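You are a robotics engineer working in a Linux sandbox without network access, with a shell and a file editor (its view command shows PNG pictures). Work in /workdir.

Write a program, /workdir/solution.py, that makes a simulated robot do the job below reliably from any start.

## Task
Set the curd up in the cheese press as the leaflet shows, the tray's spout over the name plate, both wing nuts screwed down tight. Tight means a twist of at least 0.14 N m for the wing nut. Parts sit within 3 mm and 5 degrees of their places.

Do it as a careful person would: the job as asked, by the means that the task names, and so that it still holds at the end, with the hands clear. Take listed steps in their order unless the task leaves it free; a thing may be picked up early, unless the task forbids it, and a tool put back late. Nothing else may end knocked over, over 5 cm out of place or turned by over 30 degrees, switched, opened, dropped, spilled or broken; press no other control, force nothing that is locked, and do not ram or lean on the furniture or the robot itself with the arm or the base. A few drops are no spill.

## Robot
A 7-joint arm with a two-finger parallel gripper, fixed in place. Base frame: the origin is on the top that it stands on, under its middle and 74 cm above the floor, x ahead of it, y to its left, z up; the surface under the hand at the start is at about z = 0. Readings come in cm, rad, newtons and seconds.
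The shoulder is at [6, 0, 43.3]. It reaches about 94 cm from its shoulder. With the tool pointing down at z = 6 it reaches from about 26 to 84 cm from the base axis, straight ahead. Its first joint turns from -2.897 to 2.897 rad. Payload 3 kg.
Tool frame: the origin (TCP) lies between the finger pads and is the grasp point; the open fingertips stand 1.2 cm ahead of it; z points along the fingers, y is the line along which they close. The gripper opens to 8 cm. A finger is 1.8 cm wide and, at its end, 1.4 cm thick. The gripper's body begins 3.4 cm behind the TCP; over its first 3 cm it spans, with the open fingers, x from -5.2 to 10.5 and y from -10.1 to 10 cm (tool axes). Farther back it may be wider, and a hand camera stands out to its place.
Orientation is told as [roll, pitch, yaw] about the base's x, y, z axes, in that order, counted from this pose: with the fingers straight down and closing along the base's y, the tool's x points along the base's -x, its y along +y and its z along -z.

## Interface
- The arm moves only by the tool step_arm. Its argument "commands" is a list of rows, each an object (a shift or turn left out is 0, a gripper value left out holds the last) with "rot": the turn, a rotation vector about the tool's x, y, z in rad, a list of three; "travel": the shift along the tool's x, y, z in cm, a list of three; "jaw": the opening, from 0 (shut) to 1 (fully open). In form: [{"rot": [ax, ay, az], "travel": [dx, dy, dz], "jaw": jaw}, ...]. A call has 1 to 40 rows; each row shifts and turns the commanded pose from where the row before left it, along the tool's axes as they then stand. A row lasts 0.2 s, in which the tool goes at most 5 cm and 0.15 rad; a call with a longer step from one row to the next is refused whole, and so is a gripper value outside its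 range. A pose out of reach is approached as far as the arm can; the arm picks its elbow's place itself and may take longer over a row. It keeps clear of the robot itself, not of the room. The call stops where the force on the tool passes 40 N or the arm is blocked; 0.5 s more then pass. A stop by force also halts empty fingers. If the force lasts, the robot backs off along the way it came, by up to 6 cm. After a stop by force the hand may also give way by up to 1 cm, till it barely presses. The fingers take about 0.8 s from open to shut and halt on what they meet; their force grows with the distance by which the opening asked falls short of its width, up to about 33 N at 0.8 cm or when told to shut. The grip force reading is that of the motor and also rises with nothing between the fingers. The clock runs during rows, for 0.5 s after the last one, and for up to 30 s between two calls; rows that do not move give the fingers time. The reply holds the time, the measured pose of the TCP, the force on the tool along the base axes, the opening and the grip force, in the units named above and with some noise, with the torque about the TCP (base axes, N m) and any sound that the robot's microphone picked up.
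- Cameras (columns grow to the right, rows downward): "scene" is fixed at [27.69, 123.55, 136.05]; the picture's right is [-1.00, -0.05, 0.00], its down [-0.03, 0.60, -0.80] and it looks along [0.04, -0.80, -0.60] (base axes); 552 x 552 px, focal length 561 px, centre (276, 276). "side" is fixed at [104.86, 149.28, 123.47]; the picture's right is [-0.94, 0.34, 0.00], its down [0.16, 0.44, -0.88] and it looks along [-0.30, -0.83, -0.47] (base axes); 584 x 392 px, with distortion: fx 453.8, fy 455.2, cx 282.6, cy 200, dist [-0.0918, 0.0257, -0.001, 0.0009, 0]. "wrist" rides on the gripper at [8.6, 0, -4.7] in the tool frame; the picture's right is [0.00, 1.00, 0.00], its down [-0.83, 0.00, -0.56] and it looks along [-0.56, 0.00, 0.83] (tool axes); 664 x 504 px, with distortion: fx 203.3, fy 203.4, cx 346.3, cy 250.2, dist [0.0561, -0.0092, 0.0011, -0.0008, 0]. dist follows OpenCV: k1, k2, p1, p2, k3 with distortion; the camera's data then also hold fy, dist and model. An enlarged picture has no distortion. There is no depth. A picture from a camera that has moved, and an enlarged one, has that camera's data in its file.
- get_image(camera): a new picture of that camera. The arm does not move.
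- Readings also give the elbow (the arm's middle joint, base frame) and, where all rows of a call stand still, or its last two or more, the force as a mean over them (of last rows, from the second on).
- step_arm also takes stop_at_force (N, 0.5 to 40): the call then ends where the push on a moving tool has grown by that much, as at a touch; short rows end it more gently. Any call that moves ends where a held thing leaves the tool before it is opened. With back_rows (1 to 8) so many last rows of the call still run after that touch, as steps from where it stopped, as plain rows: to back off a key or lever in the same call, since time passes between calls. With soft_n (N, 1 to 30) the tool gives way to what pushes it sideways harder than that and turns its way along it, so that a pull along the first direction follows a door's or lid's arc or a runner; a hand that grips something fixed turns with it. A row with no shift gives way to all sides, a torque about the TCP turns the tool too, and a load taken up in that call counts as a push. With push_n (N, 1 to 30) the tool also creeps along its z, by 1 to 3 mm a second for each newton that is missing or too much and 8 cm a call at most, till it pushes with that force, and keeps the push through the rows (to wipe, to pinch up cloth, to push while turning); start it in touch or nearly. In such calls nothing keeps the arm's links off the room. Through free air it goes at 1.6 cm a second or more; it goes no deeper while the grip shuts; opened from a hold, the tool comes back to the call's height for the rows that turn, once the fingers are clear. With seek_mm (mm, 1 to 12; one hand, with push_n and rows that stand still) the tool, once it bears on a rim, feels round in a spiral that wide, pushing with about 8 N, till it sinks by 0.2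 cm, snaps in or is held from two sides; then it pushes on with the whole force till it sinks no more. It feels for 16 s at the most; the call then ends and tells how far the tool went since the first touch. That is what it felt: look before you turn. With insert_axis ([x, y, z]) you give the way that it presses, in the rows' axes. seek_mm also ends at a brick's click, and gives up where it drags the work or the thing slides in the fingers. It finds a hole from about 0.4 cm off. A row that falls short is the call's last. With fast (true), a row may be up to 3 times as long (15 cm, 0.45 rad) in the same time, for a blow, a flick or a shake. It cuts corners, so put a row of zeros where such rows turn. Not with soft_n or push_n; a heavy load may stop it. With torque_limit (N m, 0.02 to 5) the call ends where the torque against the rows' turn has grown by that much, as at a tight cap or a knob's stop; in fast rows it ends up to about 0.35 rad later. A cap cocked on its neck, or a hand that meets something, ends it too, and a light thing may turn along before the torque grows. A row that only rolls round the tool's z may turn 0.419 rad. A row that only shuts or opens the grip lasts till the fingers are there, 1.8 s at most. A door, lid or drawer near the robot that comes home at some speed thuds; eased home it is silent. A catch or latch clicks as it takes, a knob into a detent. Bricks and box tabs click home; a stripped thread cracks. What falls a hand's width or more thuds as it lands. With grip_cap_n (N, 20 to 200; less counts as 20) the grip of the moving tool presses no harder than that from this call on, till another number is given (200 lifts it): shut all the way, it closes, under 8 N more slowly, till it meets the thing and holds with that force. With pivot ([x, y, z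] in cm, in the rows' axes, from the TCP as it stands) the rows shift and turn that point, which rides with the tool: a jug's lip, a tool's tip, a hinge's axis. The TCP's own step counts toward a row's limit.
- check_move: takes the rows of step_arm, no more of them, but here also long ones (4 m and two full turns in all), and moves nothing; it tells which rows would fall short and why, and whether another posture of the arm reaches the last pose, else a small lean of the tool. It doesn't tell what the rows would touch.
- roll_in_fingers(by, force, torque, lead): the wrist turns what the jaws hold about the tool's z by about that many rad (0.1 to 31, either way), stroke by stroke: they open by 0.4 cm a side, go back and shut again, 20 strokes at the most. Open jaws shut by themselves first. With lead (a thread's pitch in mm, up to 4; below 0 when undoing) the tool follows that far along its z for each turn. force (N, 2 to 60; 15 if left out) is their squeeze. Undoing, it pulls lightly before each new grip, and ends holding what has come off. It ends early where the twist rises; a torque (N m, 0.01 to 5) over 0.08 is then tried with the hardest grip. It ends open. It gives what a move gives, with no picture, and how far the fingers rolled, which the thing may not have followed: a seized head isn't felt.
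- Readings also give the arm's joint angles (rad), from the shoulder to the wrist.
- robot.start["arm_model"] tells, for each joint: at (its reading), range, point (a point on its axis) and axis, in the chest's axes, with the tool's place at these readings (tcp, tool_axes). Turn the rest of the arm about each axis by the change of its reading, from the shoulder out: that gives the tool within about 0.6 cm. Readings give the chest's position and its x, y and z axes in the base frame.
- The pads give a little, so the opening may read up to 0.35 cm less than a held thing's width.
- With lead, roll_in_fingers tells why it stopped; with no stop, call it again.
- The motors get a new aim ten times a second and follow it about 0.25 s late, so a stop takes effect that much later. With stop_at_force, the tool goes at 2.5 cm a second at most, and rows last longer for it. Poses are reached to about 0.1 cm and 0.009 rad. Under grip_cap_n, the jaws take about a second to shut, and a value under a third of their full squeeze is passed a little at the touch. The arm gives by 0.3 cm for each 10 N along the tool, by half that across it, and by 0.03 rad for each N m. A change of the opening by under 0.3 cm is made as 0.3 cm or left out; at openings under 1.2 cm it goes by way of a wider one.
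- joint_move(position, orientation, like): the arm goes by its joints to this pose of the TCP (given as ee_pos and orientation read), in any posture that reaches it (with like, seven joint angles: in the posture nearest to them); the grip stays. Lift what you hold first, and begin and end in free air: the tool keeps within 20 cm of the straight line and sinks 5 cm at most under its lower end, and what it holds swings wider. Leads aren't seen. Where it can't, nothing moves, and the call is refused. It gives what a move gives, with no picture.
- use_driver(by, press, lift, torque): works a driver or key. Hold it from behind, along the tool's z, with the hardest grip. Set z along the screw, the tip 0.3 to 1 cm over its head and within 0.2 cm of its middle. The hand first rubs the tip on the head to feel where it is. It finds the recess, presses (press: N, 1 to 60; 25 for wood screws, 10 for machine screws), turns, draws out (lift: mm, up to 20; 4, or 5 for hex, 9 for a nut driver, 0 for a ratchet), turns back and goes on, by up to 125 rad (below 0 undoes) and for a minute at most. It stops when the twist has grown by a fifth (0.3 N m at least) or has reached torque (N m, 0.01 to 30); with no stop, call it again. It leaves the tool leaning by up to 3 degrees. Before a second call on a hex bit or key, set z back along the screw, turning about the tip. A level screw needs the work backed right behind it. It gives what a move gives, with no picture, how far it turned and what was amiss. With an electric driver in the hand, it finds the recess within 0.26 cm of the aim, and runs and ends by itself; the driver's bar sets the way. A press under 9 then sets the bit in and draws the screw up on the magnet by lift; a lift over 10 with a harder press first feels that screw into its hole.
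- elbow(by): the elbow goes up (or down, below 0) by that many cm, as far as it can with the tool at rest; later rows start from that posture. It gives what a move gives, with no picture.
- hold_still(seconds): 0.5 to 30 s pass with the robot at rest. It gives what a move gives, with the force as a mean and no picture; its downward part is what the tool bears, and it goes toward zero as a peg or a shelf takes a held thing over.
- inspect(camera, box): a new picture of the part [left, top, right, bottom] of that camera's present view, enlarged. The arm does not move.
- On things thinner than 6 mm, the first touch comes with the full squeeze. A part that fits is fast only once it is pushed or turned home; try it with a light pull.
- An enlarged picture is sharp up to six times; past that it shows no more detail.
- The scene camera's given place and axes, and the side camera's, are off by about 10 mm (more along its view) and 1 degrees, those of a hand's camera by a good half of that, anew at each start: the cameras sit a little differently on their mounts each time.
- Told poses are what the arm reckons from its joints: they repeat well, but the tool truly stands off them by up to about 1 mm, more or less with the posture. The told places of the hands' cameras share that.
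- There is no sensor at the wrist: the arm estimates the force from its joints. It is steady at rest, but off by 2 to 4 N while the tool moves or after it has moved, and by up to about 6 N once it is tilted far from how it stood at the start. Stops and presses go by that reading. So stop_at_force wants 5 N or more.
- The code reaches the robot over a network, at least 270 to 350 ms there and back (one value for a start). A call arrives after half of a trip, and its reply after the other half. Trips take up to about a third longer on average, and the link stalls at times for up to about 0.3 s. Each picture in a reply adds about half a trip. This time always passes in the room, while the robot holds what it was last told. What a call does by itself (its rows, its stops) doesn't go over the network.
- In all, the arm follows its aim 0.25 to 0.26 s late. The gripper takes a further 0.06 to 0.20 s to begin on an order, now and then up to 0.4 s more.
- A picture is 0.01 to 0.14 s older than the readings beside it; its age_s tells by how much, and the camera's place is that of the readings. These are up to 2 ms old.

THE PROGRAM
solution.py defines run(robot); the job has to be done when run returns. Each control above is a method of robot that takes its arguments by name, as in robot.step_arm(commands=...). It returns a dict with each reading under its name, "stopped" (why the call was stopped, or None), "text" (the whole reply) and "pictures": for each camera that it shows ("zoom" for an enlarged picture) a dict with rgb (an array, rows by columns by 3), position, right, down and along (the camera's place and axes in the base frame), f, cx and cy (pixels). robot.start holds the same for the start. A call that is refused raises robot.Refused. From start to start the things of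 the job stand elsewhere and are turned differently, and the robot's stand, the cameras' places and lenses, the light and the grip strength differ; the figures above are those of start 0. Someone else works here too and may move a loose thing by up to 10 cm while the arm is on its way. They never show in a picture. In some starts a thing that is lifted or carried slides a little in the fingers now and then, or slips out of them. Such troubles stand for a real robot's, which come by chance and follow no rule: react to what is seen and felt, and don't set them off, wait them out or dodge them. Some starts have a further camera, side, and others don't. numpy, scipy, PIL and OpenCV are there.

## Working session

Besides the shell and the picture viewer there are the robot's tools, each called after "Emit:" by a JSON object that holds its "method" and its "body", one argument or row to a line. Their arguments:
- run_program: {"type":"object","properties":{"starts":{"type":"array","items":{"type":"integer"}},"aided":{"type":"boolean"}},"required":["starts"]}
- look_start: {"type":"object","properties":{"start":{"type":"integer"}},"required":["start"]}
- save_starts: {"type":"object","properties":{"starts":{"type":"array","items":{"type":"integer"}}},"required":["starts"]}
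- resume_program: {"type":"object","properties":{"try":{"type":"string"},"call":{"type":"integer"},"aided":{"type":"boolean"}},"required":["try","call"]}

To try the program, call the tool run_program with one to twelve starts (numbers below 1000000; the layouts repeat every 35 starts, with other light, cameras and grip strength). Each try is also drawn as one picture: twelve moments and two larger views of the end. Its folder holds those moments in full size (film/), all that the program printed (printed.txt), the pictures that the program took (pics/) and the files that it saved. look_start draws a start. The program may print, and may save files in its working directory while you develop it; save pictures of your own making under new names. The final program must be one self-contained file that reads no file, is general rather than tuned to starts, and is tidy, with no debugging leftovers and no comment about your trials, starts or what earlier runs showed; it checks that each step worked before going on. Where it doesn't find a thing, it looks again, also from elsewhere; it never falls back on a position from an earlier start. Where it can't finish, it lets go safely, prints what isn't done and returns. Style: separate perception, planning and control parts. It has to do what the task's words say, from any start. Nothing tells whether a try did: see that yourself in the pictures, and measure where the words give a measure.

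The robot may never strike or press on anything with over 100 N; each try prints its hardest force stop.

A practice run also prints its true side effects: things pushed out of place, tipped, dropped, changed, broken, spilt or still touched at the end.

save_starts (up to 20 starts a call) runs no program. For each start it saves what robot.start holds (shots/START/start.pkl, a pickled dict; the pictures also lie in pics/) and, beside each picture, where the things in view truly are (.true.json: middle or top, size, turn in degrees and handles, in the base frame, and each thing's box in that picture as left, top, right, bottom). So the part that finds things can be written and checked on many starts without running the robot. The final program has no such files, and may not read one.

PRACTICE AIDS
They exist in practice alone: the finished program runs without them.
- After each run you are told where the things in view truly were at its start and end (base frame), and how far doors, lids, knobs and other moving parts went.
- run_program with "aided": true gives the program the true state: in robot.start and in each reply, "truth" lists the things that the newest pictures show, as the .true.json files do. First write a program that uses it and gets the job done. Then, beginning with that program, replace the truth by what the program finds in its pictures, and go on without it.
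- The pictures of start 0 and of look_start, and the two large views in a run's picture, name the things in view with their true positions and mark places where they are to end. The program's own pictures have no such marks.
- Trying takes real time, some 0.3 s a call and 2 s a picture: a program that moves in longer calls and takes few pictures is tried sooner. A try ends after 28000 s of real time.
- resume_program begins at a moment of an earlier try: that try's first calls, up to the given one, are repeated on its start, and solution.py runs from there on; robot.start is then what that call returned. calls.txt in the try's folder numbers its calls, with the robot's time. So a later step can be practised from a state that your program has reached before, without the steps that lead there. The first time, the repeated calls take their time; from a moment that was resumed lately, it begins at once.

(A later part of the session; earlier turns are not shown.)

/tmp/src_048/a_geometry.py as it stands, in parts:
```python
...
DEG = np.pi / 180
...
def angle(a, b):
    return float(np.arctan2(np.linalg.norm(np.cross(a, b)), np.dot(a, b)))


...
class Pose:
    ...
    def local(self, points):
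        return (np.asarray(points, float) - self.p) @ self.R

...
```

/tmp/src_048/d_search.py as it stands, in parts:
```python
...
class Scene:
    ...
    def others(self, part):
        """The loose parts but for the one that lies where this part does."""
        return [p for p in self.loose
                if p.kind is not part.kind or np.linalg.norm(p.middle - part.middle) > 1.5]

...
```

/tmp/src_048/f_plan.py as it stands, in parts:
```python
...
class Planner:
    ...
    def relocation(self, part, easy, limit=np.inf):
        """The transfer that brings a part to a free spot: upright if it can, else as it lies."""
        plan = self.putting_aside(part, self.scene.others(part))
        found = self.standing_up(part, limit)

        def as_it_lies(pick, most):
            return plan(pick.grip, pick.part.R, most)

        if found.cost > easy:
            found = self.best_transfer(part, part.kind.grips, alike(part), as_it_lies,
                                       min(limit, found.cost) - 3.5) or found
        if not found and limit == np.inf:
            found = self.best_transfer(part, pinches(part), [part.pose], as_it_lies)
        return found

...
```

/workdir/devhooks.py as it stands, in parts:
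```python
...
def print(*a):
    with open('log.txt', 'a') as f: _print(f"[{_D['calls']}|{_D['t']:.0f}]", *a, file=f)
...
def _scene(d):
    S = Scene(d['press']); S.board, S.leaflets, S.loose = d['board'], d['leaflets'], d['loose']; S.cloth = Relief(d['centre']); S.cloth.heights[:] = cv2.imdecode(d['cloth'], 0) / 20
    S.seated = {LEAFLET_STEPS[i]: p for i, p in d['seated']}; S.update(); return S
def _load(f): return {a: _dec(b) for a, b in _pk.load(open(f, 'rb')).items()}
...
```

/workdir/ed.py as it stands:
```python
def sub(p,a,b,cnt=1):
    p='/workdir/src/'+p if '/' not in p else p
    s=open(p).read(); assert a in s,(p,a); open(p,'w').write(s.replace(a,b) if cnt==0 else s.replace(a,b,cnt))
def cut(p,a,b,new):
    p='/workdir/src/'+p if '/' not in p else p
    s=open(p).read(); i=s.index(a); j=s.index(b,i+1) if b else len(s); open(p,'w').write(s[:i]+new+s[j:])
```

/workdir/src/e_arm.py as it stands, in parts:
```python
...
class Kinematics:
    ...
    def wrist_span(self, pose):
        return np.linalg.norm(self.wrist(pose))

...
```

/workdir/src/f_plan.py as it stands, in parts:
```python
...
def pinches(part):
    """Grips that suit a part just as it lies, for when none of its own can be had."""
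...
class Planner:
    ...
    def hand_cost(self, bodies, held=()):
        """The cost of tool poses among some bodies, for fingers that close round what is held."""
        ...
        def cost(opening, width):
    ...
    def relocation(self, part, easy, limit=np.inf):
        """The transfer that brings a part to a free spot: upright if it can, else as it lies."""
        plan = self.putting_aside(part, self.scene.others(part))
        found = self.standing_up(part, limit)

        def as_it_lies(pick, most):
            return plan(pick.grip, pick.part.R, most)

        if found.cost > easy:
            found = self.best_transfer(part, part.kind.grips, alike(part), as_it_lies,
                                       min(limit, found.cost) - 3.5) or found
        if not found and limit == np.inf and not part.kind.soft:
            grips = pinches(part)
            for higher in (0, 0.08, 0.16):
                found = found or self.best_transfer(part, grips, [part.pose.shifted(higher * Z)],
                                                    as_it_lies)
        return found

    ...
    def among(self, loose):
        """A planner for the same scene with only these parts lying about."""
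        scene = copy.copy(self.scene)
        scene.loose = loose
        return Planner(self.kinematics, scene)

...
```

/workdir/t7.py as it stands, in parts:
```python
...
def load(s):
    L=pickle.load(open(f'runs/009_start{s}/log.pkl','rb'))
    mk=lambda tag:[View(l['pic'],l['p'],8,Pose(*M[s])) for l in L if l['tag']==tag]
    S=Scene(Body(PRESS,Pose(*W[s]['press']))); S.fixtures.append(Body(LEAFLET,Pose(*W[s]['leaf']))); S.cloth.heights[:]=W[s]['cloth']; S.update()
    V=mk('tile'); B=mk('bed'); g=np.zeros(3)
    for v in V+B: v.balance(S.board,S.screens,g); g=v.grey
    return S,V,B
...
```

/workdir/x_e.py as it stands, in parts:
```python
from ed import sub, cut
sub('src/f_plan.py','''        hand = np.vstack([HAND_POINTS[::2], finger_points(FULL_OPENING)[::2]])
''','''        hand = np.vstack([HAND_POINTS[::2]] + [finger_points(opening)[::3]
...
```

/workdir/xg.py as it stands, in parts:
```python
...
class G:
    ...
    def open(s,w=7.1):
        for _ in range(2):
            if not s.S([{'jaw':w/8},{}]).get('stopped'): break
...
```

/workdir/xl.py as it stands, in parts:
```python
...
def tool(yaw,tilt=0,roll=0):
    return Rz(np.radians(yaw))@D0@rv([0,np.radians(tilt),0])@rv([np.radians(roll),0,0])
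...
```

Emit:
{"method": "run_program", "body": {
  "starts": [166,157,230,143,145,163,111,112,114,115,117,120]
}}

```text
start 166: the program ran to its end; ended at 1419 s after 713 calls; force stops 0; side effects: none; picture: runs/067_start166/film.png
truly, at the start (base frame, cm): whey tray middle [72.3, 14.6, 2.3], turned -135.0 degrees; drained curd middle [67.7, 29.1, 3.6], turned 71.0 degrees; cheese mould middle [61.3, 20.7, 4.5], turned -133.0 degrees; follower disc middle [60.7, 39.3, 2.6], turned -93.0 degrees; pressure block middle [41.5, -23.1, 2.6], turned -52.0 degrees; press crossbar middle [42.6, 18.0, 1.9], turned -155.0 degrees; press spring middle [61.6, -2.9, 2.6], turned 7.0 degrees; thick washer middle [42.1, -7.4, 2.3], turned -135.0 degrees; press spring middle [54.5, -10.4, 2.6], turned -96.0 degrees; thick washer middle [37.1, -12.4, 2.3], turned -135.0 degrees; wing nut middle [48.2, 13.2, 2.1], turned 44.0 degrees; wing nut middle [29.0, -7.1, 2.3], turned -135.0 degrees; cheese press bed middle [53.4, 5.3, 9.7], turned -135.0 degrees; grey dairy board middle [52.0, 6.7, 1.3], turned -135.0 degrees; yellow t-shirt middle [61.0, -25.0, 3.2], its own corners (two of the hem, then the upper outer ends) [[56.5, -20.9, 0.2], [60.7, -24.3, 0.1], [56.3, -34.5, 0.1], [63.0, -15.9, 0.1]], the middle of its top edge [66.3, -31.5, 0.3], 19% lying open
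truly, at the end (base frame, cm): whey tray middle [52.6, 6.2, 4.8], turned -135.0 degrees; drained curd middle [53.3, 5.3, 6.5], turned 127.0 degrees; cheese mould middle [53.4, 5.4, 7.4], turned -63.0 degrees; follower disc middle [53.4, 5.3, 10.5], turned -28.0 degrees; pressure block middle [53.4, 5.3, 11.3], turned -1.0 degrees; press crossbar middle [53.4, 5.3, 13.4], turned -135.0 degrees; press spring middle [47.4, -0.7, 15.5], turned 57.0 degrees; thick washer middle [47.4, -0.6, 17.1], turned 99.0 degrees; press spring middle [59.4, 11.3, 15.5], turned -36.0 degrees; thick washer middle [59.4, 11.4, 17.1], turned 110.0 degrees; wing nut middle [47.4, -0.7, 18.5], turned -1.0 degrees; wing nut middle [59.4, 11.3, 18.5], turned 38.0 degrees; cheese press bed middle [53.4, 5.3, 9.7], turned -135.0 degrees; grey dairy board middle [52.0, 6.7, 1.3], turned -135.0 degrees; cheese press leaflet middle [93.2, 5.8, 13.3], turned -139.0 degrees

start 157: the program ran to its end; ended at 937 s after 376 calls; force stops 0; side effects: none; picture: runs/067_start157/film.png
truly, at the start (base frame, cm): whey tray middle [75.9, 25.2, 2.3], turned -135.0 degrees; drained curd middle [81.5, 41.8, 3.1], turned 41.0 degrees; cheese mould middle [62.4, 39.2, 4.5], turned -19.0 degrees; follower disc middle [72.5, 52.0, 2.2], turned -79.0 degrees; pressure block middle [47.4, -12.6, 2.6], turned -97.0 degrees; press crossbar middle [43.1, 25.2, 1.9], turned 89.0 degrees; press spring middle [39.5, 3.3, 2.6], turned -133.0 degrees; thick washer middle [45.6, 3.2, 2.3], turned -135.0 degrees; press spring middle [54.3, -8.9, 1.4], turned -43.0 degrees; thick washer middle [40.7, -1.8, 2.3], turned -135.0 degrees; wing nut middle [32.1, -4.9, 2.1], turned 52.0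 degrees; wing nut middle [29.2, -2.3, 2.1], turned -100.0 degrees
truly, at the end (base frame, cm): whey tray middle [56.1, 16.8, 4.8], turned -135.0 degrees; drained curd middle [81.5, 41.8, 3.1], turned 41.0 degrees; cheese mould middle [62.4, 39.2, 4.5], turned -19.0 degrees; follower disc middle [72.5, 52.0, 2.2], turned -79.0 degrees; pressure block middle [47.4, -12.6, 2.6], turned -97.0 degrees; press crossbar middle [43.1, 25.2, 1.9], turned 89.0 degrees; press spring middle [39.5, 3.3, 2.6], turned -133.0 degrees; thick washer middle [45.6, 3.2, 2.3], turned -135.0 degrees; wing nut middle [32.3, -4.7, 2.0], turned 52.0 degrees; wing nut middle [29.2, -2.0, 2.0], turned -100.0 degrees; cheese press leaflet middle [94.9, 13.6, 13.3], turned -133.0 degrees; cheese press bed middle [56.9, 15.9, 9.7], turned -135.0 degrees

start 230: the program ran to its end; ended at 2143 s after 1011 calls; force stops 0; side effects: none; picture: runs/067_start230/film.png
truly, at the start (base frame, cm): whey tray middle [40.8, 36.5, 2.3], turned -90.0 degrees; drained curd middle [26.3, 35.3, 3.6], turned 52.0 degrees; cheese mould middle [14.8, 33.1, 4.3], turned -112.0 degrees; follower disc middle [16.5, 52.9, 2.2], turned -66.0 degrees; pressure block middle [44.7, -15.9, 2.6], turned -12.0 degrees; press crossbar middle [20.5, 16.5, 1.9], turned -90.0 degrees; press spring middle [44.9, 4.5, 2.6], turned -173.0 degrees; thick washer middle [35.0, -0.5, 2.3], turned -90.0 degrees; press spring middle [44.9, -0.7, 2.6], turned -48.0 degrees; thick washer middle [35.0, -7.5, 2.3], turned -90.0 degrees; wing nut middle [15.5, 19.1, 1.2], turned 82.0 degrees; wing nut middle [25.5, -9.5, 2.3], turned -90.0 degrees; cheese press bed middle [34.0, 16.5, 9.7], turned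 -90.0 degrees; grey dairy board middle [32.0, 16.5, 1.3], turned -90.0 degrees
truly, at the end (base frame, cm): whey tray middle [32.8, 16.6, 4.8], turned -90.0 degrees; drained curd middle [33.9, 16.5, 6.5], turned 51.0 degrees; cheese mould middle [34.0, 16.5, 7.4], turned 161.0 degrees; follower disc middle [34.0, 16.4, 10.5], turned 64.0 degrees; pressure block middle [33.9, 16.4, 11.3], turned -54.0 degrees; press crossbar middle [34.0, 16.6, 13.4], turned 90.0 degrees; press spring middle [34.0, 8.0, 15.5], turned -117.0 degrees; thick washer middle [34.0, 24.9, 17.1], turned 46.0 degrees; press spring middle [34.0, 25.0, 15.5], turned -54.0 degrees; thick washer middle [34.0, 8.0, 17.1], turned 12.0 degrees; wing nut middle [34.0, 8.0, 18.5], turned 14.0 degrees; wing nut middle [34.0, 25.0, 18.5], turned -1.0 degrees; cheese press bed middle [34.0, 16.5, 9.7], turned -90.0 degrees; grey dairy board middle [32.0, 16.5, 1.3], turned -90.0 degrees; cheese press leaflet middle [62.8, 34.4, 13.3], turned -87.0 degrees

start 143: the program ran to its end; ended at 1441 s after 728 calls; force stops 0; side effects: none; picture: runs/067_start143/film.png
truly, at the start (base frame, cm): whey tray middle [30.8, 66.5, 2.3], turned -90.0 degrees; drained curd middle [25.6, 77.1, 3.6], turned 42.0 degrees; cheese mould middle [6.6, 62.8, 4.5], turned 90.0 degrees; follower disc middle [3.2, 72.8, 2.2], turned 53.0 degrees; pressure block middle [35.4, 15.8, 2.6], turned -19.0 degrees; press crossbar middle [7.2, 44.5, 1.9], turned 100.0 degrees; press spring middle [35.4, 49.1, 2.6], turned -40.0 degrees; thick washer middle [25.0, 29.5, 2.3], turned -90.0 degrees; press spring middle [28.6, 31.5, 2.6], turned -147.0 degrees; thick washer middle [25.0, 22.5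, 2.3], turned -90.0 degrees; wing nut middle [18.0, 61.4, 2.1], turned -147.0 degrees; wing nut middle [17.1, 21.7, 2.1], turned -166.0 degrees; yellow t-shirt middle [50.8, 30.5, 3.2], its own corners (two of the hem, then the upper outer ends) [[44.7, 30.2, 0.2], [50.1, 30.7, 0.1], [54.2, 20.4, 0.1], [45.8, 38.3, 0.1]], the middle of its top edge [59.1, 29.6, 0.3], 19% lying open; cheese press bed middle [24.0, 46.5, 9.7], turned -90.0 degrees; grey dairy board middle [22.0, 46.5, 1.3], turned -90.0 degrees; cheese press leaflet middle [50.9, 64.5, 13.3], turned -89.0 degrees
truly, at the end (base frame, cm): whey tray middle [22.8, 46.5, 4.8], turned -90.0 degrees; drained curd middle [23.9, 46.4, 6.5], turned -129.0 degrees; cheese mould middle [24.0, 46.5, 7.4], turned 126.0 degrees; follower disc middle [24.1, 46.5, 10.5], turned 9.0 degrees; pressure block middle [24.1, 46.4, 11.3], turned 4.0 degrees; press crossbar middle [24.0, 46.4, 13.4], turned 90.0 degrees; press spring middle [24.0, 55.1, 15.5], turned 82.0 degrees; thick washer middle [24.0, 55.0, 17.1], turned 169.0 degrees; press spring middle [24.0, 38.0, 15.5], turned -71.0 degrees; thick washer middle [23.9, 38.0, 17.1], turned -96.0 degrees; wing nut middle [24.0, 38.0, 18.5], turned 1.0 degrees; wing nut middle [24.0, 55.0, 18.5], turned -89.0 degrees; cheese press bed middle [24.0, 46.5, 9.7], turned -90.0 degrees; grey dairy board middle [22.0, 46.5, 1.3], turned -90.0 degrees; cheese press leaflet middle [50.9, 64.5, 13.3], turned -89.0 degrees

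start 145: the program ran to its end; ended at 1459 s after 707 calls; force stops 1, the hardest at 40 N; side effects: none; picture: runs/067_start145/film.png
truly, at the start (base frame, cm): whey tray middle [30.8, 66.5, 2.3], turned -90.0 degrees; drained curd middle [24.1, 76.7, 3.6], turned -76.0 degrees; cheese mould middle [16.9, 64.2, 4.5], turned -117.0 degrees; follower disc middle [5.4, 71.5, 2.7], turned -139.0 degrees; pressure block middle [42.3, 13.7, 1.4], turned 48.0 degrees; press crossbar middle [7.9, 42.4, 1.9], turned -77.0 degrees; press spring middle [34.2, 41.6, 2.6], turned 122.0 degrees; thick washer middle [25.0, 29.5, 2.3], turned -90.0 degrees; press spring middle [21.7, 30.1, 2.6], turned 84.0 degrees; thick washer middle [25.0, 22.5, 2.3], turned -90.0 degrees; wing nut middle [30.9, 21.2, 2.1], turned 169.0 degrees; wing nut middle [15.5, 20.5, 2.3], turned -90.0 degrees; cheese press bed middle [24.0, 46.5, 9.7], turned -90.0 degrees; grey dairy board middle [22.0, 46.5, 1.3], turned -90.0 degrees; yellow t-shirt middle [50.8, 30.5, 3.2], its own corners (two of the hem, then the upper outer ends) [[44.7, 30.2, 0.2], [50.1, 30.7, 0.1], [54.2, 20.4, 0.1], [45.8, 38.3, 0.1]], the middle of its top edge [59.1, 29.6, 0.3], 19% lying open; cheese press leaflet middle [50.9, 67.9, 13.3], turned -92.0 degrees
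truly, at the end (base frame, cm): whey tray middle [22.8, 46.6, 4.8], turned -90.0 degrees; drained curd middle [24.0, 46.6, 6.5], turned 137.0 degrees; cheese mould middle [24.0, 46.7, 7.4], turned -90.0 degrees; follower disc middle [24.0, 46.7, 10.5], turned -43.0 degrees; pressure block middle [24.0, 46.8, 11.3], turned 85.0 degrees; press crossbar middle [24.0, 46.5, 13.4], turned -90.0 degrees; press spring middle [24.0, 38.0, 15.5], turned 173.0 degrees; thick washer middle [24.0, 38.0, 17.1], turned -88.0 degrees; press spring middle [24.1, 55.1, 15.5], turned -160.0 degrees; thick washer middle [24.0, 55.1, 17.1], turned -156.0 degrees; wing nut middle [24.0, 55.0, 18.5], turned 176.0 degrees; wing nut middle [24.0, 38.0, 18.5], turned 90.0 degrees; cheese press bed middle [24.0, 46.5, 9.7], turned -90.0 degrees; grey dairy board middle [22.0, 46.5, 1.3], turned -90.0 degrees; cheese press leaflet middle [50.9, 67.9, 13.3], turned -92.0 degrees

start 163: the program ran to its end; ended at 1527 s after 742 calls; force stops 0; side effects: none; picture: runs/067_start163/film.png
truly, at the start (base frame, cm): whey tray middle [40.8, 61.5, 2.3], turned -90.0 degrees; drained curd middle [40.7, 71.2, 3.6], turned -177.0 degrees; cheese mould middle [23.5, 59.5, 4.5], turned -90.0 degrees; follower disc middle [21.5, 74.7, 2.8], turned 166.0 degrees; pressure block middle [51.2, 16.1, 1.8], turned -90.0 degrees; press crossbar middle [13.1, 51.1, 0.7], turned -95.0 degrees; press spring middle [46.2, 42.2, 2.6], turned 136.0 degrees; thick washer middle [35.0, 24.5, 2.3], turned -90.0 degrees; press spring middle [45.6, 35.7, 2.6], turned 78.0 degrees; thick washer middle [35.0, 17.5, 2.3], turned -90.0 degrees; wing nut middle [21.6, 38.2, 2.1], turned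 16.0 degrees; wing nut middle [25.5, 15.5, 2.3], turned -90.0 degrees; yellow t-shirt middle [60.8, 25.5, 3.2], its own corners (two of the hem, then the upper outer ends) [[54.7, 25.2, 0.2], [60.1, 25.7, 0.1], [64.2, 15.4, 0.1], [55.8, 33.3, 0.1]], the middle of its top edge [69.1, 24.6, 0.3], 19% lying open; cheese press bed middle [34.0, 41.5, 9.7], turned -90.0 degrees; grey dairy board middle [32.0, 41.5, 1.3], turned -90.0 degrees
truly, at the end (base frame, cm): whey tray middle [32.9, 41.5, 4.8], turned -90.0 degrees; drained curd middle [34.0, 41.4, 6.5], turned -23.0 degrees; cheese mould middle [34.0, 41.4, 7.4], turned -46.0 degrees; follower disc middle [34.0, 41.4, 10.5], turned -34.0 degrees; pressure block middle [33.9, 41.4, 11.3], turned -90.0 degrees; press crossbar middle [34.0, 41.4, 13.4], turned 90.0 degrees; press spring middle [34.1, 50.0, 15.5], turned -157.0 degrees; thick washer middle [34.0, 50.0, 17.1], turned -174.0 degrees; press spring middle [34.0, 33.0, 15.5], turned 127.0 degrees; thick washer middle [34.0, 33.0, 17.1], turned -84.0 degrees; wing nut middle [34.0, 33.0, 18.5], turned 75.0 degrees; wing nut middle [34.0, 50.0, 18.5], turned -149.0 degrees; cheese press bed middle [34.0, 41.5, 9.7], turned -90.0 degrees; grey dairy board middle [32.0, 41.5, 1.3], turned -90.0 degrees; cheese press leaflet middle [60.2, 57.8, 13.3], turned -88.0 degrees

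start 111: the program ran to its end; ended at 1695 s after 813 calls; force stops 0; side effects: none; picture: runs/067_start111/film.png
truly, at the start (base frame, cm): whey tray middle [40.8, 61.5, 2.3], turned -90.0 degrees; drained curd middle [28.1, 74.9, 3.6], turned -171.0 degrees; cheese mould middle [21.1, 58.6, 4.5], turned -78.0 degrees; follower disc middle [12.7, 70.0, 1.6], turned 108.0 degrees; pressure block middle [45.5, 16.2, 2.6], turned -68.0 degrees; press crossbar middle [19.5, 38.4, 1.9], turned -117.0 degrees; press spring middle [44.1, 33.9, 2.6], turned 124.0 degrees; thick washer middle [35.0, 24.5, 2.3], turned -90.0 degrees; press spring middle [47.6, 26.0, 2.6], turned -173.0 degrees; thick washer middle [35.0, 17.5, 2.3], turned -90.0 degrees; wing nut middle [33.4, 12.8, 2.0], turned 36.0 degrees; wing nut middle [25.7, 17.3, 2.0], turned 97.0 degrees; yellow t-shirt middle [60.8, 25.5, 3.2], its own corners (two of the hem, then the upper outer ends) [[54.7, 25.2, 0.2], [60.1, 25.7, 0.1], [64.2, 15.4, 0.1], [55.8, 33.3, 0.1]], the middle of its top edge [69.1, 24.6, 0.3], 19% lying open; folded green t-shirt middle [59.5, -7.0, 3.1], turned 91.0 degrees; folded blue t-shirt middle [58.5, -7.4, 1.0], turned 89.0 degrees; cheese press bed middle [34.0, 41.5, 9.7], turned -90.0 degrees
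truly, at the end (base frame, cm): whey tray middle [32.8, 41.5, 4.8], turned -90.0 degrees; drained curd middle [34.1, 41.5, 6.5], turned 111.0 degrees; cheese mould middle [34.0, 41.4, 7.4], turned 164.0 degrees; follower disc middle [34.0, 41.5, 10.5], turned 166.0 degrees; pressure block middle [34.0, 41.5, 11.3], turned 171.0 degrees; press crossbar middle [34.0, 41.6, 13.4], turned -90.0 degrees; press spring middle [34.0, 33.1, 15.5], turned 101.0 degrees; thick washer middle [34.0, 50.0, 17.1], turned 177.0 degrees; press spring middle [34.1, 50.0, 15.5], turned -27.0 degrees; thick washer middle [33.9, 33.0, 17.1], turned 155.0 degrees; wing nut middle [34.0, 50.0, 18.5], turned -177.0 degrees; wing nut middle [34.0, 33.0, 18.5], turned 1.0 degrees; cheese press bed middle [34.0, 41.5, 9.7], turned -90.0 degrees; grey dairy board middle [32.0, 41.5, 1.3], turned -90.0 degrees; cheese press leaflet middle [62.4, 67.0, 13.3], turned -86.0 degrees

start 112: the program ran to its end; ended at 1375 s after 668 calls; force stops 0; side effects: none; picture: runs/067_start112/film.png
truly, at the start (base frame, cm): whey tray middle [75.9, 18.2, 2.3], turned -135.0 degrees; drained curd middle [79.5, 33.3, 3.6], turned 34.0 degrees; cheese mould middle [57.2, 31.3, 4.5], turned -24.0 degrees; follower disc middle [72.0, 46.2, 1.6], turned -122.0 degrees; pressure block middle [40.8, -21.1, 2.6], turned 142.0 degrees; press crossbar middle [47.4, 18.4, 1.9], turned -135.0 degrees; press spring middle [70.6, 5.3, 2.6], turned -102.0 degrees; thick washer middle [45.6, -3.9, 2.3], turned -135.0 degrees; press spring middle [61.8, -8.5, 0.8], turned 41.0 degrees; thick washer middle [40.7, -8.8, 2.3], turned -135.0 degrees; wing nut middle [42.6, 20.1, 2.1],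 turned -129.0 degrees; wing nut middle [30.1, -6.3, 2.1], turned 50.0 degrees; cheese press bed middle [56.9, 8.8, 9.7], turned -135.0 degrees; grey dairy board middle [55.5, 10.3, 1.3], turned -135.0 degrees; yellow t-shirt middle [64.5, -21.4, 3.2], its own corners (two of the hem, then the upper outer ends) [[60.1, -17.3, 0.2], [64.2, -20.7, 0.1], [59.8, -30.9, 0.1], [66.5, -12.4, 0.1]], the middle of its top edge [69.8, -28.0, 0.3], 19% lying open
truly, at the end (base frame, cm): whey tray middle [56.1, 9.7, 4.8], turned -135.0 degrees; drained curd middle [56.9, 8.9, 6.5], turned -154.0 degrees; cheese mould middle [56.9, 8.8, 7.4], turned -90.0 degrees; follower disc middle [56.8, 8.9, 10.5], turned -75.0 degrees; pressure block middle [56.9, 8.9, 11.3], turned 26.0 degrees; press crossbar middle [57.0, 8.9, 13.4], turned -135.0 degrees; press spring middle [63.0, 14.9, 15.5], turned -21.0 degrees; thick washer middle [50.9, 2.8, 17.1], turned 133.0 degrees; press spring middle [51.0, 2.9, 15.5], turned -114.0 degrees; thick washer middle [62.9, 14.9, 17.1], turned 102.0 degrees; wing nut middle [50.9, 2.8, 18.5], turned -135.0 degrees; wing nut middle [62.9, 14.8, 18.5], turned -134.0 degrees; cheese press bed middle [56.9, 8.8, 9.7], turned -135.0 degrees; grey dairy board middle [55.5, 10.3, 1.3], turned -135.0 degrees; cheese press leaflet middle [91.0, 4.2, 13.3], turned -131.0 degrees

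start 114: the program ran to its end; ended at 1408 s after 718 calls; force stops 0; side effects: none; picture: runs/067_start114/film.png
truly, at the start (base frame, cm): whey tray middle [72.3, 14.7, 2.3], turned -135.0 degrees; drained curd middle [76.9, 29.8, 3.6], turned -148.0 degrees; cheese mould middle [58.1, 26.7, 4.5], turned 55.0 degrees; follower disc middle [61.9, 43.2, 2.2], turned 88.0 degrees; pressure block middle [46.7, -19.7, 2.6], turned -7.0 degrees; press crossbar middle [42.0, 20.9, 1.4], turned -134.0 degrees; press spring middle [46.0, -9.3, 2.6], turned -41.0 degrees; thick washer middle [42.1, -7.4, 2.3], turned -135.0 degrees; press spring middle [40.2, -4.0, 2.6], turned 176.0 degrees; thick washer middle [37.1, -12.4, 2.3], turned -135.0 degrees; wing nut middle [42.0, 14.9, 2.1], turned 44.0 degrees; wing nut middle [29.0, -7.1, 2.3], turned -135.0 degrees; cheese press bed middle [53.4, 5.3, 9.7], turned -135.0 degrees; grey dairy board middle [52.0, 6.7, 1.3], turned -135.0 degrees; yellow t-shirt middle [61.0, -25.0, 3.2], its own corners (two of the hem, then the upper outer ends) [[56.5, -20.9, 0.2], [60.7, -24.3, 0.1], [56.3, -34.5, 0.1], [63.0, -15.9, 0.1]], the middle of its top edge [66.3, -31.5, 0.3], 19% lying open
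truly, at the end (base frame, cm): whey tray middle [52.5, 6.2, 4.8], turned -135.0 degrees; drained curd middle [53.5, 5.4, 6.5], turned 168.0 degrees; cheese mould middle [53.5, 5.3, 7.4], turned -66.0 degrees; follower disc middle [53.5, 5.3, 10.5], turned -161.0 degrees; pressure block middle [53.4, 5.4, 11.3], turned -104.0 degrees; press crossbar middle [53.4, 5.4, 13.4], turned 45.0 degrees; press spring middle [59.5, 11.3, 15.5], turned -127.0 degrees; thick washer middle [59.5, 11.4, 17.1], turned 7.0 degrees; press spring middle [47.4, -0.6, 15.5], turned -99.0 degrees; thick washer middle [47.4, -0.7, 17.1], turned -1.0 degrees; wing nut middle [59.4, 11.3, 18.5], turned 90.0 degrees; wing nut middle [47.4, -0.7, 18.5], turned 180.0 degrees; cheese press bed middle [53.4, 5.3, 9.7], turned -135.0 degrees; grey dairy board middle [52.0, 6.7, 1.3], turned -135.0 degrees; cheese press leaflet middle [89.2, 1.8, 13.3], turned -132.0 degrees

start 115: the program ran to its end; ended at 1693 s after 767 calls; force stops 1, the hardest at 40 N; side effects: none; picture: runs/067_start115/film.png
truly, at the start (base frame, cm): whey tray middle [40.8, 56.5, 2.3], turned -90.0 degrees; drained curd middle [36.5, 68.3, 3.6], turned 78.0 degrees; cheese mould middle [27.9, 58.7, 4.5], turned 71.0 degrees; follower disc middle [25.9, 74.0, 1.6], turned 132.0 degrees; pressure block middle [47.1, 10.0, 2.6], turned 57.0 degrees; press crossbar middle [20.5, 34.4, 1.9], turned 68.0 degrees; press spring middle [39.9, 14.5, 2.6], turned 108.0 degrees; thick washer middle [35.0, 19.5, 2.3], turned -90.0 degrees; press spring middle [47.0, 24.5, 2.6], turned -20.0 degrees; thick washer middle [35.0, 12.5, 2.3], turned -90.0 degrees; wing nut middle [24.1, 47.4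, 2.1], turned -166.0 degrees; wing nut middle [27.0, 1.7, 1.0], turned -134.0 degrees; cheese press bed middle [34.0, 36.5, 9.7], turned -90.0 degrees; grey dairy board middle [32.0, 36.5, 1.3], turned -90.0 degrees; cheese press leaflet middle [60.4, 54.3, 13.3], turned -93.0 degrees
truly, at the end (base frame, cm): whey tray middle [32.8, 36.5, 4.8], turned -90.0 degrees; drained curd middle [34.1, 36.6, 6.5], turned 36.0 degrees; cheese mould middle [34.0, 36.5, 7.4], turned 161.0 degrees; follower disc middle [34.0, 36.5, 10.5], turned -50.0 degrees; pressure block middle [34.1, 36.4, 11.3], turned -24.0 degrees; press crossbar middle [34.0, 36.4, 13.4], turned -90.0 degrees; press spring middle [34.0, 45.1, 15.5], turned 167.0 degrees; thick washer middle [33.9, 28.0, 17.1], turned -165.0 degrees; press spring middle [34.0, 28.0, 15.5], turned 3.0 degrees; thick washer middle [34.0, 45.0, 17.1], turned -121.0 degrees; wing nut middle [34.0, 45.0, 18.5], turned -1.0 degrees; wing nut middle [34.0, 28.0, 18.5], turned -105.0 degrees; cheese press bed middle [34.0, 36.5, 9.7], turned -90.0 degrees; grey dairy board middle [32.0, 36.5, 1.3], turned -90.0 degrees; cheese press leaflet middle [60.4, 54.3, 13.3], turned -93.0 degrees

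start 117: the program ran to its end; ended at 1563 s after 749 calls; force stops 0; side effects: none; picture: runs/067_start117/film.png
truly, at the start (base frame, cm): whey tray middle [70.1, 9.4, 2.3], turned -112.0 degrees; drained curd middle [61.4, 20.9, 3.6], turned 174.0 degrees; cheese mould middle [49.0, 29.2, 4.1], turned 71.0 degrees; follower disc middle [64.3, 37.5, 2.4], turned -27.0 degrees; pressure block middle [38.8, -24.9, 2.6], turned -18.0 degrees; press crossbar middle [39.4, 8.6, 1.9], turned 51.0 degrees; press spring middle [56.1, -7.3, 2.6], turned 31.0 degrees; thick washer middle [38.5, -11.0, 2.3], turned -135.0 degrees; press spring middle [50.0, -11.4, 2.6], turned -118.0 degrees; thick washer middle [33.6, -15.9, 2.3], turned -135.0 degrees; wing nut middle [40.5, 17.6, 2.1], turned -137.0 degrees; wing nut middle [21.3, -16.2, 2.1], turned -126.0 degrees; cheese press bed middle [49.9, 1.8, 9.7], turned -135.0 degrees; grey dairy board middle [48.4, 3.2, 1.3], turned -135.0 degrees
truly, at the end (base frame, cm): whey tray middle [49.0, 2.6, 4.8], turned -135.0 degrees; drained curd middle [49.8, 1.8, 6.5], turned 155.0 degrees; cheese mould middle [49.9, 1.7, 7.4], turned -153.0 degrees; follower disc middle [50.0, 1.7, 10.5], turned 166.0 degrees; pressure block middle [50.0, 1.7, 11.3], turned -135.0 degrees; press crossbar middle [49.9, 1.8, 13.4], turned 45.0 degrees; press spring middle [55.9, 7.8, 15.5], turned 23.0 degrees; thick washer middle [43.8, -4.2, 17.1], turned -44.0 degrees; press spring middle [43.8, -4.2, 15.5], turned -132.0 degrees; thick washer middle [55.9, 7.7, 17.1], turned 91.0 degrees; wing nut middle [43.8, -4.2, 18.5], turned 136.0 degrees; wing nut middle [55.9, 7.8, 18.5], turned 134.0 degrees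; cheese press bed middle [49.9, 1.8, 9.7], turned -135.0 degrees; grey dairy board middle [48.4, 3.2, 1.3], turned -135.0 degrees; cheese press leaflet middle [85.5, -3.8, 13.3], turned -131.0 degrees

start 120: the program ran to its end; ended at 2055 s after 991 calls; force stops 0; side effects: none; picture: runs/067_start120/film.png
truly, at the start (base frame, cm): whey tray middle [40.8, 56.5, 2.3], turned -90.0 degrees; drained curd middle [41.3, 67.9, 3.6], turned -70.0 degrees; cheese mould middle [23.5, 54.5, 4.5], turned -90.0 degrees; follower disc middle [12.6, 66.1, 1.6], turned -132.0 degrees; pressure block middle [42.5, 12.2, 2.6], turned 3.0 degrees; press crossbar middle [17.6, 38.1, 1.9], turned 118.0 degrees; press spring middle [49.1, 15.4, 1.4], turned 140.0 degrees; thick washer middle [35.0, 19.5, 2.3], turned -90.0 degrees; press spring middle [49.7, 27.8, 1.4], turned -96.0 degrees; thick washer middle [35.0, 12.5, 2.3], turned -90.0 degrees; wing nut middle [38.0, 1.4, 1.2], turned 43.0 degrees; wing nut middle [26.9, 7.0, 2.1], turned -24.0 degrees; folded green t-shirt middle [59.5, -12.0, 3.1], turned 91.0 degrees; yellow t-shirt middle [60.8, 20.5, 3.2], its own corners (two of the hem, then the upper outer ends) [[54.7, 20.2, 0.2], [60.1, 20.7, 0.1], [64.2, 10.4, 0.1], [55.8, 28.3, 0.1]], the middle of its top edge [69.1, 19.6, 0.3], 19% lying open; folded blue t-shirt middle [58.5, -12.4, 1.0], turned 89.0 degrees
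truly, at the end (base frame, cm): whey tray middle [32.8, 36.5, 4.8], turned -90.0 degrees; drained curd middle [34.0, 36.6, 6.5], turned 84.0 degrees; cheese mould middle [34.0, 36.5, 7.4], turned 94.0 degrees; follower disc middle [34.0, 36.6, 10.5], turned -31.0 degrees; pressure block middle [33.9, 36.6, 11.3], turned 5.0 degrees; press crossbar middle [34.0, 36.6, 13.4], turned 90.0 degrees; press spring middle [34.0, 45.0, 15.5], turned 84.0 degrees; thick washer middle [34.1, 28.0, 17.1], turned 165.0 degrees; press spring middle [34.0, 28.1, 15.5], turned 22.0 degrees; thick washer middle [34.0, 45.0, 17.1], turned 176.0 degrees; wing nut middle [34.0, 28.0, 18.5], turned 1.0 degrees; wing nut middle [34.0, 45.0, 18.5], turned -89.0 degrees; cheese press bed middle [34.0, 36.5, 9.7], turned -90.0 degrees; grey dairy board middle [32.0, 36.5, 1.3], turned -90.0 degrees; cheese press leaflet middle [61.1, 59.4, 13.3], turned -91.0 degrees
```

```bash
cd /workdir; cut -c1-200 runs/067_start157/log.txt | head -90
```

```text
[21|38] SURVEY ['tra[-20.   7.]', 'cur[-36.  -1.]', 'mou[-20. -13.]', 'fol[-37. -15.]', 'blo[27. 14.]', 'cro[  3. -16.]', 'spr[21. -3.]', 'spr[19. 16.]', 'was[24.  1.]', 'was[17.  1.]', 'win[32. -3.]'
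[25|64] press [56.94 15.9   0.02] -135.12 0.72
[25|64] STEP tray 0  cpu 27
[29|73]  exam tray at [-20.04   6.72   2.23] axis [-0.  0.  1.] [0.77, 0.59]
[29|73]   plan seat=True 0.7+0.2 tilt 0>0 lean 0 grip [-2.6  -4.86  2.05] w 0.3 cpu 3
[39|95]   hand 0.79 d [0.01 0.03 0.04] rot [-0.3  0.4  0.2] w 0.27
[44|103]   hand 0.76 d [0.   0.01 0.01] rot [-0. -0.  0.] w 0.27
[44|103]   seat shift [-0.02  0.05  0.  ]
[49|113]   lower True [ 0.01  0.03 -0.07] drop 0.0 F [-1.2  1.5 -1.4]
[56|122]   seat check tray: 0.84 off [ 0.07  0.03 -0.13] tilt 0.3 ok
[56|122] STEP curd 0  cpu 38
[62|134]  exam curd at [-35.74  -1.01   3.01] axis [-0.34  0.01  0.94] [0.83, 0.81]
[62|134] Setback with the curd: no way to take it was found
[69|152] press [56.94 15.95 -0.03] -135.17 0.66
[81|172] SURVEY ['cur[-36.  -1.]', 'mou[-20. -13.]', 'fol[-36. -15.]', 'blo[27. 14.]', 'cro[  3. -16.]', 'spr[21. -3.]', 'spr[19. 16.]', 'was[24.  1.]', 'was[17.  1.]', 'win[32. -3.]', 'win[32. -7.]']
[85|190]  exam curd at [-35.63  -1.03   3.17] axis [-0.34  0.    0.94] [0.84, 0.82]
[85|190] Setback with the curd: no way to take it was found
[92|207] press [56.92 15.92 -0.06] -135.13 0.64
[104|224] SURVEY ['cur[-36.  -1.]', 'mou[-20. -13.]', 'fol[-37. -15.]', 'blo[27. 14.]', 'cro[  3. -16.]', 'spr[21. -3.]', 'spr[19. 16.]', 'was[24.  1.]', 'was[17.  1.]', 'win[32. -7.]', 'win[32. -3.]'
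[108|243]  exam curd at [-35.76  -1.05   3.11] axis [-0.34  0.    0.94] [0.85, 0.84]
[108|243] Setback with the curd: no way to take it was found
[115|260] press [56.95 15.93 -0.06] -135.13 0.66
[130|290] SURVEY ['cur[-36.  -1.]', 'mou[-20. -13.]', 'fol[-37. -15.]', 'blo[27. 13.]', 'cro[  3. -16.]', 'spr[21. -3.]', 'spr[19. 16.]', 'was[24.  1.]', 'was[17.  1.]', 'win[32. -3.]', 'win[32. -7.]'
[134|318]  exam curd at [-35.72  -1.02   3.1 ] axis [-0.34  0.    0.94] [0.84, 0.84]
[134|318] Setback with the curd: no way to take it was found
[141|335] press [56.89 15.97 -0.03] -135.11 0.59
[153|357] SURVEY ['cur[-36.  -1.]', 'mou[-20. -13.]', 'fol[-37. -15.]', 'blo[27. 13.]', 'cro[  3. -16.]', 'spr[21. -3.]', 'spr[19. 16.]', 'was[24.  1.]', 'was[17.  1.]', 'win[32. -7.]', 'win[32. -3.]'
[157|372]  exam curd at [-35.69  -0.94   3.15] axis [-0.34  0.    0.94] [0.84, 0.84]
[157|372] Setback with the curd: no way to take it was found
[164|389] press [56.92 15.95 -0.05] -135.12 0.69
[176|407] SURVEY ['cur[-36.  -1.]', 'mou[-20. -13.]', 'fol[-36. -15.]', 'blo[27. 13.]', 'cro[  3. -16.]', 'spr[21. -3.]', 'spr[19. 16.]', 'was[24.  1.]', 'was[17.  1.]', 'win[32. -3.]', 'win[32. -7.]'
[180|424]  exam curd at [-35.69  -1.     3.12] axis [-0.34  0.    0.94] [0.85, 0.82]
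[180|424] Setback with the curd: no way to take it was found
[187|441] press [56.95 15.95 -0.04] -135.13 0.66
[202|470] SURVEY ['cur[-36.  -1.]', 'mou[-20. -13.]', 'fol[-37. -15.]', 'blo[27. 13.]', 'cro[  3. -16.]', 'spr[21. -3.]', 'spr[19. 16.]', 'was[24.  1.]', 'was[17.  1.]', 'win[32. -3.]', 'win[32. -7.]'
[206|503]  exam curd at [-35.69  -1.02   3.06] axis [-0.34 -0.    0.94] [0.82, 0.82]
[206|503] Setback with the curd: no way to take it was found
[213|519] press [56.93 15.95 -0.04] -135.07 0.68
[225|544] SURVEY ['cur[-36.  -1.]', 'mou[-20. -13.]', 'fol[-37. -15.]', 'blo[27. 13.]', 'cro[  3. -16.]', 'spr[21. -3.]', 'spr[19. 16.]', 'was[24.  1.]', 'was[17.  1.]', 'win[32. -7.]', 'win[32. -3.]'
[229|559]  exam curd at [-35.62  -0.95   3.2 ] axis [-0.34  0.    0.94] [0.84, 0.82]
[229|559] Setback with the curd: no way to take it was found
[236|576] press [56.91 15.98 -0.01] -135.18 0.6
[248|596] SURVEY ['cur[-36.  -1.]', 'mou[-20. -13.]', 'fol[-37. -15.]', 'blo[27. 14.]', 'cro[  3. -16.]', 'spr[21. -3.]', 'spr[19. 16.]', 'was[24.  1.]', 'was[17.  1.]', 'win[32. -7.]', 'win[32. -3.]'
[252|614]  exam curd at [-35.67  -0.98   3.15] axis [-0.34  0.    0.94] [0.85, 0.83]
[252|614] Setback with the curd: no way to take it was found
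[259|632] press [56.95 15.96 -0.02] -135.19 0.62
[274|660] SURVEY ['cur[-36.  -1.]', 'mou[-20. -13.]', 'fol[-37. -15.]', 'blo[27. 14.]', 'cro[  3. -16.]', 'spr[21. -3.]', 'spr[19. 16.]', 'was[24.  1.]', 'was[17.  1.]', 'win[32. -3.]', 'win[32. -7.]'
[278|690]  exam curd at [-35.69  -1.05   3.04] axis [-0.34  0.    0.94] [0.85, 0.83]
[278|690] Setback with the curd: no way to take it was found
[285|707] press [56.91 15.97 -0.04] -135.13 0.66
[297|726] SURVEY ['cur[-36.  -1.]', 'mou[-20. -13.]', 'fol[-36. -15.]', 'blo[27. 13.]', 'cro[  3. -16.]', 'spr[21. -3.]', 'spr[19. 16.]', 'was[24.  1.]', 'was[17.  1.]', 'win[32. -7.]', 'win[32. -3.]'
[301|742]  exam curd at [-35.7   -0.98   3.13] axis [-0.34  0.    0.94] [0.85, 0.82]
[301|742] Setback with the curd: no way to take it was found
[308|762] press [56.94 15.95 -0.04] -135.14 0.68
[320|780] SURVEY ['cur[-36.  -1.]', 'mou[-20. -13.]', 'fol[-36. -15.]', 'blo[27. 13.]', 'cro[  3. -16.]', 'spr[21. -3.]', 'spr[19. 16.]', 'was[24.  1.]', 'was[17.  1.]', 'win[32. -3.]', 'win[32. -7.]'
[324|794]  exam curd at [-35.65  -1.02   3.17] axis [-0.34  0.    0.94] [0.85, 0.82]
[324|794] Setback with the curd: no way to take it was found
[331|811] press [56.93 15.97 -0.02] -135.12 0.64
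[346|841] SURVEY ['cur[-36.  -1.]', 'mou[-20. -13.]', 'fol[-37. -15.]', 'blo[27. 13.]', 'cro[  3. -16.]', 'spr[21. -3.]', 'spr[19. 16.]', 'was[24.  1.]', 'was[17.  1.]', 'win[32. -3.]', 'win[32. -7.]'
[350|868]  exam curd at [-35.65  -1.     3.15] axis [-0.34  0.    0.94] [0.85, 0.84]
[350|868] Setback with the curd: no way to take it was found
[357|886] press [56.93 15.92 -0.06] -135.1 0.68
[369|911] SURVEY ['cur[-36.  -1.]', 'mou[-20. -13.]', 'fol[-37. -15.]', 'blo[27. 13.]', 'cro[  3. -16.]', 'spr[21. -3.]', 'spr[19. 16.]', 'was[24.  1.]', 'was[17.  1.]', 'win[32. -3.]', 'win[32. -7.]'
[373|926]  exam curd at [-35.69  -1.     3.17] axis [-0.34  0.    0.94] [0.86, 0.83]
[373|926] Setback with the curd: no way to take it was found
[373|926] Stopped: the curd gave too many setbacks. Not done: seat a curd, seat a mould, seat a follower, seat a block, seat a crossbar, seat a spring, seat a spring, seat a washer, seat a washer, sea
[376|937] END cpu 318
```

```bash
cd /workdir && for f in runs/067_start*; do echo "== $f"; grep -h "Setback\|CRASH\|close \|SOUND\|BAD\|passed\|40 N\|END" $f/log.txt | cut -c1-170 | head -14; done
```

```text
== runs/067_start111
[77|154]   close True 5.8 5.3 2.1 first (5.33, 3.1) mean 2.7
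[99|193]   close False 5.8 5.25 2.3 first (5.02, 1.3) mean 1.8
[118|224]   close True 5.8 5.2 3.2 first (5.2, 3.3) mean 3.1
[558|1131] Setback with the wing nut: the part has slipped from the fingers
[813|1695] END cpu 189
== runs/067_start112
[71|151]   close True 5.8 5.13 3.2 first (5.13, 3.6) mean 3.5
[668|1375] END cpu 134
== runs/067_start114
[79|150]   close True 5.8 5.2 2.7 first (5.2, 2.9) mean 2.9
[718|1408] END cpu 142
== runs/067_start115
[34|82] Setback with the tray: the tray has gone from under the hand
[108|252]   close True 5.8 5.22 2.8 first (5.19, 3.1) mean 2.9
[537|1153]      STOP row 1: the force on the tool passed its limit at 40 N (the readings are from after the sto [26.88, 1.21, 2.02] [4.2, 0.1, 2.0]
[538|1154]   close False 3.17 1.16 31.1 
[540|1159] Setback with the wing nut: the fingers did not close on the wing nut as they should
[767|1693] END cpu 211
== runs/067_start117
[77|161]   close True 5.8 5.28 2.6 first (5.28, 2.4) mean 2.5
[143|314]      SOUND ['heard: thud']
[145|319] Setback with the follower: the part has slipped from the fingers
[749|1563] END cpu 185
== runs/067_start120
[42|98]      SOUND ['heard: thud']
[44|103] Setback with the tray: the part has slipped from the fingers
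[119|260]   close True 5.8 5.26 3.7 first (5.26, 2.7) mean 3.3
[124|275]      SOUND ['heard: thud']
[126|280] Setback with the curd: the part has slipped from the fingers
[164|355]   close True 5.8 5.32 2.4 first (5.32, 2.4) mean 2.4
[171|385]      SOUND ['heard: thud']
[172|388] Setback with the curd: the part has slipped from the fingers
[183|403]   seat check curd: 0.19 off [-0.15  0.13  1.21] tilt 0.9 BAD
[217|470]   close False 5.8 5.28 1.9 first (4.72, 11.4) mean 2.1
[237|504]   close True 5.8 5.24 2.7 first (5.24, 2.8) mean 2.6
[243|515] Setback with the curd: the part has slipped from the fingers
[253|533]   seat check curd: 0.80 off [0.27 0.41 0.07] tilt 0.4 BAD
[273|571]   close True 5.8 5.24 2.9 first (5.26, 3.4) mean 2.8
== runs/067_start143
[79|154]   close True 5.8 5.1 3.3 first (5.1, 3.9) mean 3.4
[109|225] Setback with the mould: the mould has gone from under the hand
[728|1441] END cpu 160
== runs/067_start145
[82|172]   close True 5.8 5.28 3.0 first (5.28, 3.3) mean 3.1
[218|459] Setback with the crossbar: the part has slipped from the fingers
[472|942]      STOP row 6: the force on the tool passed its limit at 40 N (the readings are from after the sto [23.99, 55.08, 19.81] [-1.6, -0.1, -1.2]
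[707|1459] END cpu 155
== runs/067_start157
[62|134] Setback with the curd: no way to take it was found
[85|190] Setback with the curd: no way to take it was found
[108|243] Setback with the curd: no way to take it was found
[134|318] Setback with the curd: no way to take it was found
[157|372] Setback with the curd: no way to take it was found
[180|424] Setback with the curd: no way to take it was found
[206|503] Setback with the curd: no way to take it was found
[229|559] Setback with the curd: no way to take it was found
[252|614] Setback with the curd: no way to take it was found
[278|690] Setback with the curd: no way to take it was found
[301|742] Setback with the curd: no way to take it was found
[324|794] Setback with the curd: no way to take it was found
[350|868] Setback with the curd: no way to take it was found
[373|926] Setback with the curd: no way to take it was found
== runs/067_start163
[35|77] Setback with the tray: the tray has gone from under the hand
[108|224]   close False 5.8 5.26 2.9 first (5.26, 2.8) mean 2.3
[124|251]   close True 5.8 5.18 3.4 first (5.21, 3.3) mean 3.1
[742|1526] END cpu 166
== runs/067_start166
[110|212]   close True 5.8 5.21 3.4 first (5.21, 3.8) mean 3.6
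[212|419]      SOUND ['heard: thud']
[214|424] Setback with the block: the part has slipped from the fingers
[713|1418] END cpu 148
== runs/067_start230
[81|166]   close True 5.8 5.24 3.0 first (5.24, 11.3) mean 2.9
[301|624]      SOUND ['heard: thud']
[303|629] Setback with the spring: the part has slipped from the fingers
[330|681] Setback with the spring: the spring has gone from under the hand
[815|1704]      SOUND ['heard: thud']
[817|1708] Setback with the wing nut: the part has slipped from the fingers
[1011|2142] END cpu 340
```

```bash
cd /workdir && python3 - <<'EOF'
from ed import *
sub('f_plan.py','if not found and limit == np.inf and not part.kind.soft:','if not found and limit == np.inf:')
EOF
cat dl.py t32.py; cat > t37.py <<'EOF'
from dl import *
run,name=sys.argv[1:3]
d=_load(f'runs/{run}/{name}.pkl'); S=_scene(d); pl=Planner(Kinematics(pickle.load(open(f'runs/{run}/start.pkl','rb'))),S)
part=d['part']; print(part.pose.p,part.pose.axis)
for label,P in (('alone',pl.among([part])),('all',pl)):
    t=time.time(); G=pinches(part); cost=P.hand_cost(P.scene.others(part),[part]); out=[]
    G.sort(key=lambda g:g.width)
    for w,grp in itertools.groupby(G,lambda g:round(g.width,1)):
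        grp=list(grp)
        for k in range(0,len(grp),200):
            b=grp[k:k+200]; c=cost(b[0].opening,w)([part.pose@g.tool for g in b]); out+=[(x,g) for x,g in zip(c,b) if x<np.inf]
    print(label,len(G),len(out),round(time.time()-t))
    for x,g in sorted(out,key=lambda o:o[0]+o[1].cost)[:14]:
        T=part.pose@g.tool; ax=g.tool.local([[0,0,2.4]])[0]
        print(f'  {x:.1f} gc {g.cost:.1f} w {g.width:.2f} tcp',g.tool.p,'mid in tool',ax,'axis in tool',g.tool.R[2],'tilt',round(angle(T.axis,-Z)/DEG),'yz',round(T.R[2,1],2),'span',round(pl.kinematics.wrist_span(T),1))
EOF
OMP_NUM_THREADS=1 python3 t37.py 067_start157 exam_62
```

```text
# offline: full source + dev loaders
import sys,glob,time,pickle,json,os
for f in sorted(glob.glob('/workdir/src/[a-z]_*.py')): exec(compile(open(f).read(),f,'exec'))
_h=open('/workdir/devhooks.py').read(); _p=print
exec(_h[:_h.index('@_wrap(View')]); print=_p
_d=open('/workdir/dv.py').read(); exec(_d[_d.index('from mont'):])
exec(open('dl.py').read())
run=sys.argv[1]
for name in sys.argv[2:]:
  d=_load(f'runs/{run}/{name}.pkl'); S=_scene(d); K=Kinematics(pickle.load(open(f'runs/{run}/start.pkl','rb'))); pl=Planner(K,S)
  part=d['part']; step=[s for s in LEAFLET_STEPS if s.kind is part.kind and s not in S.seated][0]
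  t=time.process_time(); r=pl.transfer(part,step)
  print(name,part.pose.p,part.pose.axis,part.pose.R[:,0],'low',part.corners[:,2].min().round(2),'cpu',round(time.process_time()-t,1), r.cost, r.to_seat)
  if r: print('    ',r.pick.cost,r.pick.tool.p,r.pick.tool.axis,r.pick.tool.R[:,1],K.solve([r.pick.tool]))Traceback (most recent call last):
  File "/workdir/t37.py", line 3, in <module>
    d=_load(f'runs/{run}/{name}.pkl'); S=_scene(d); pl=Planner(Kinematics(pickle.load(open(f'runs/{run}/start.pkl','rb'))),S)
      ^^^^^
NameError: name '_load' is not defined. Did you mean: 'float'?
```

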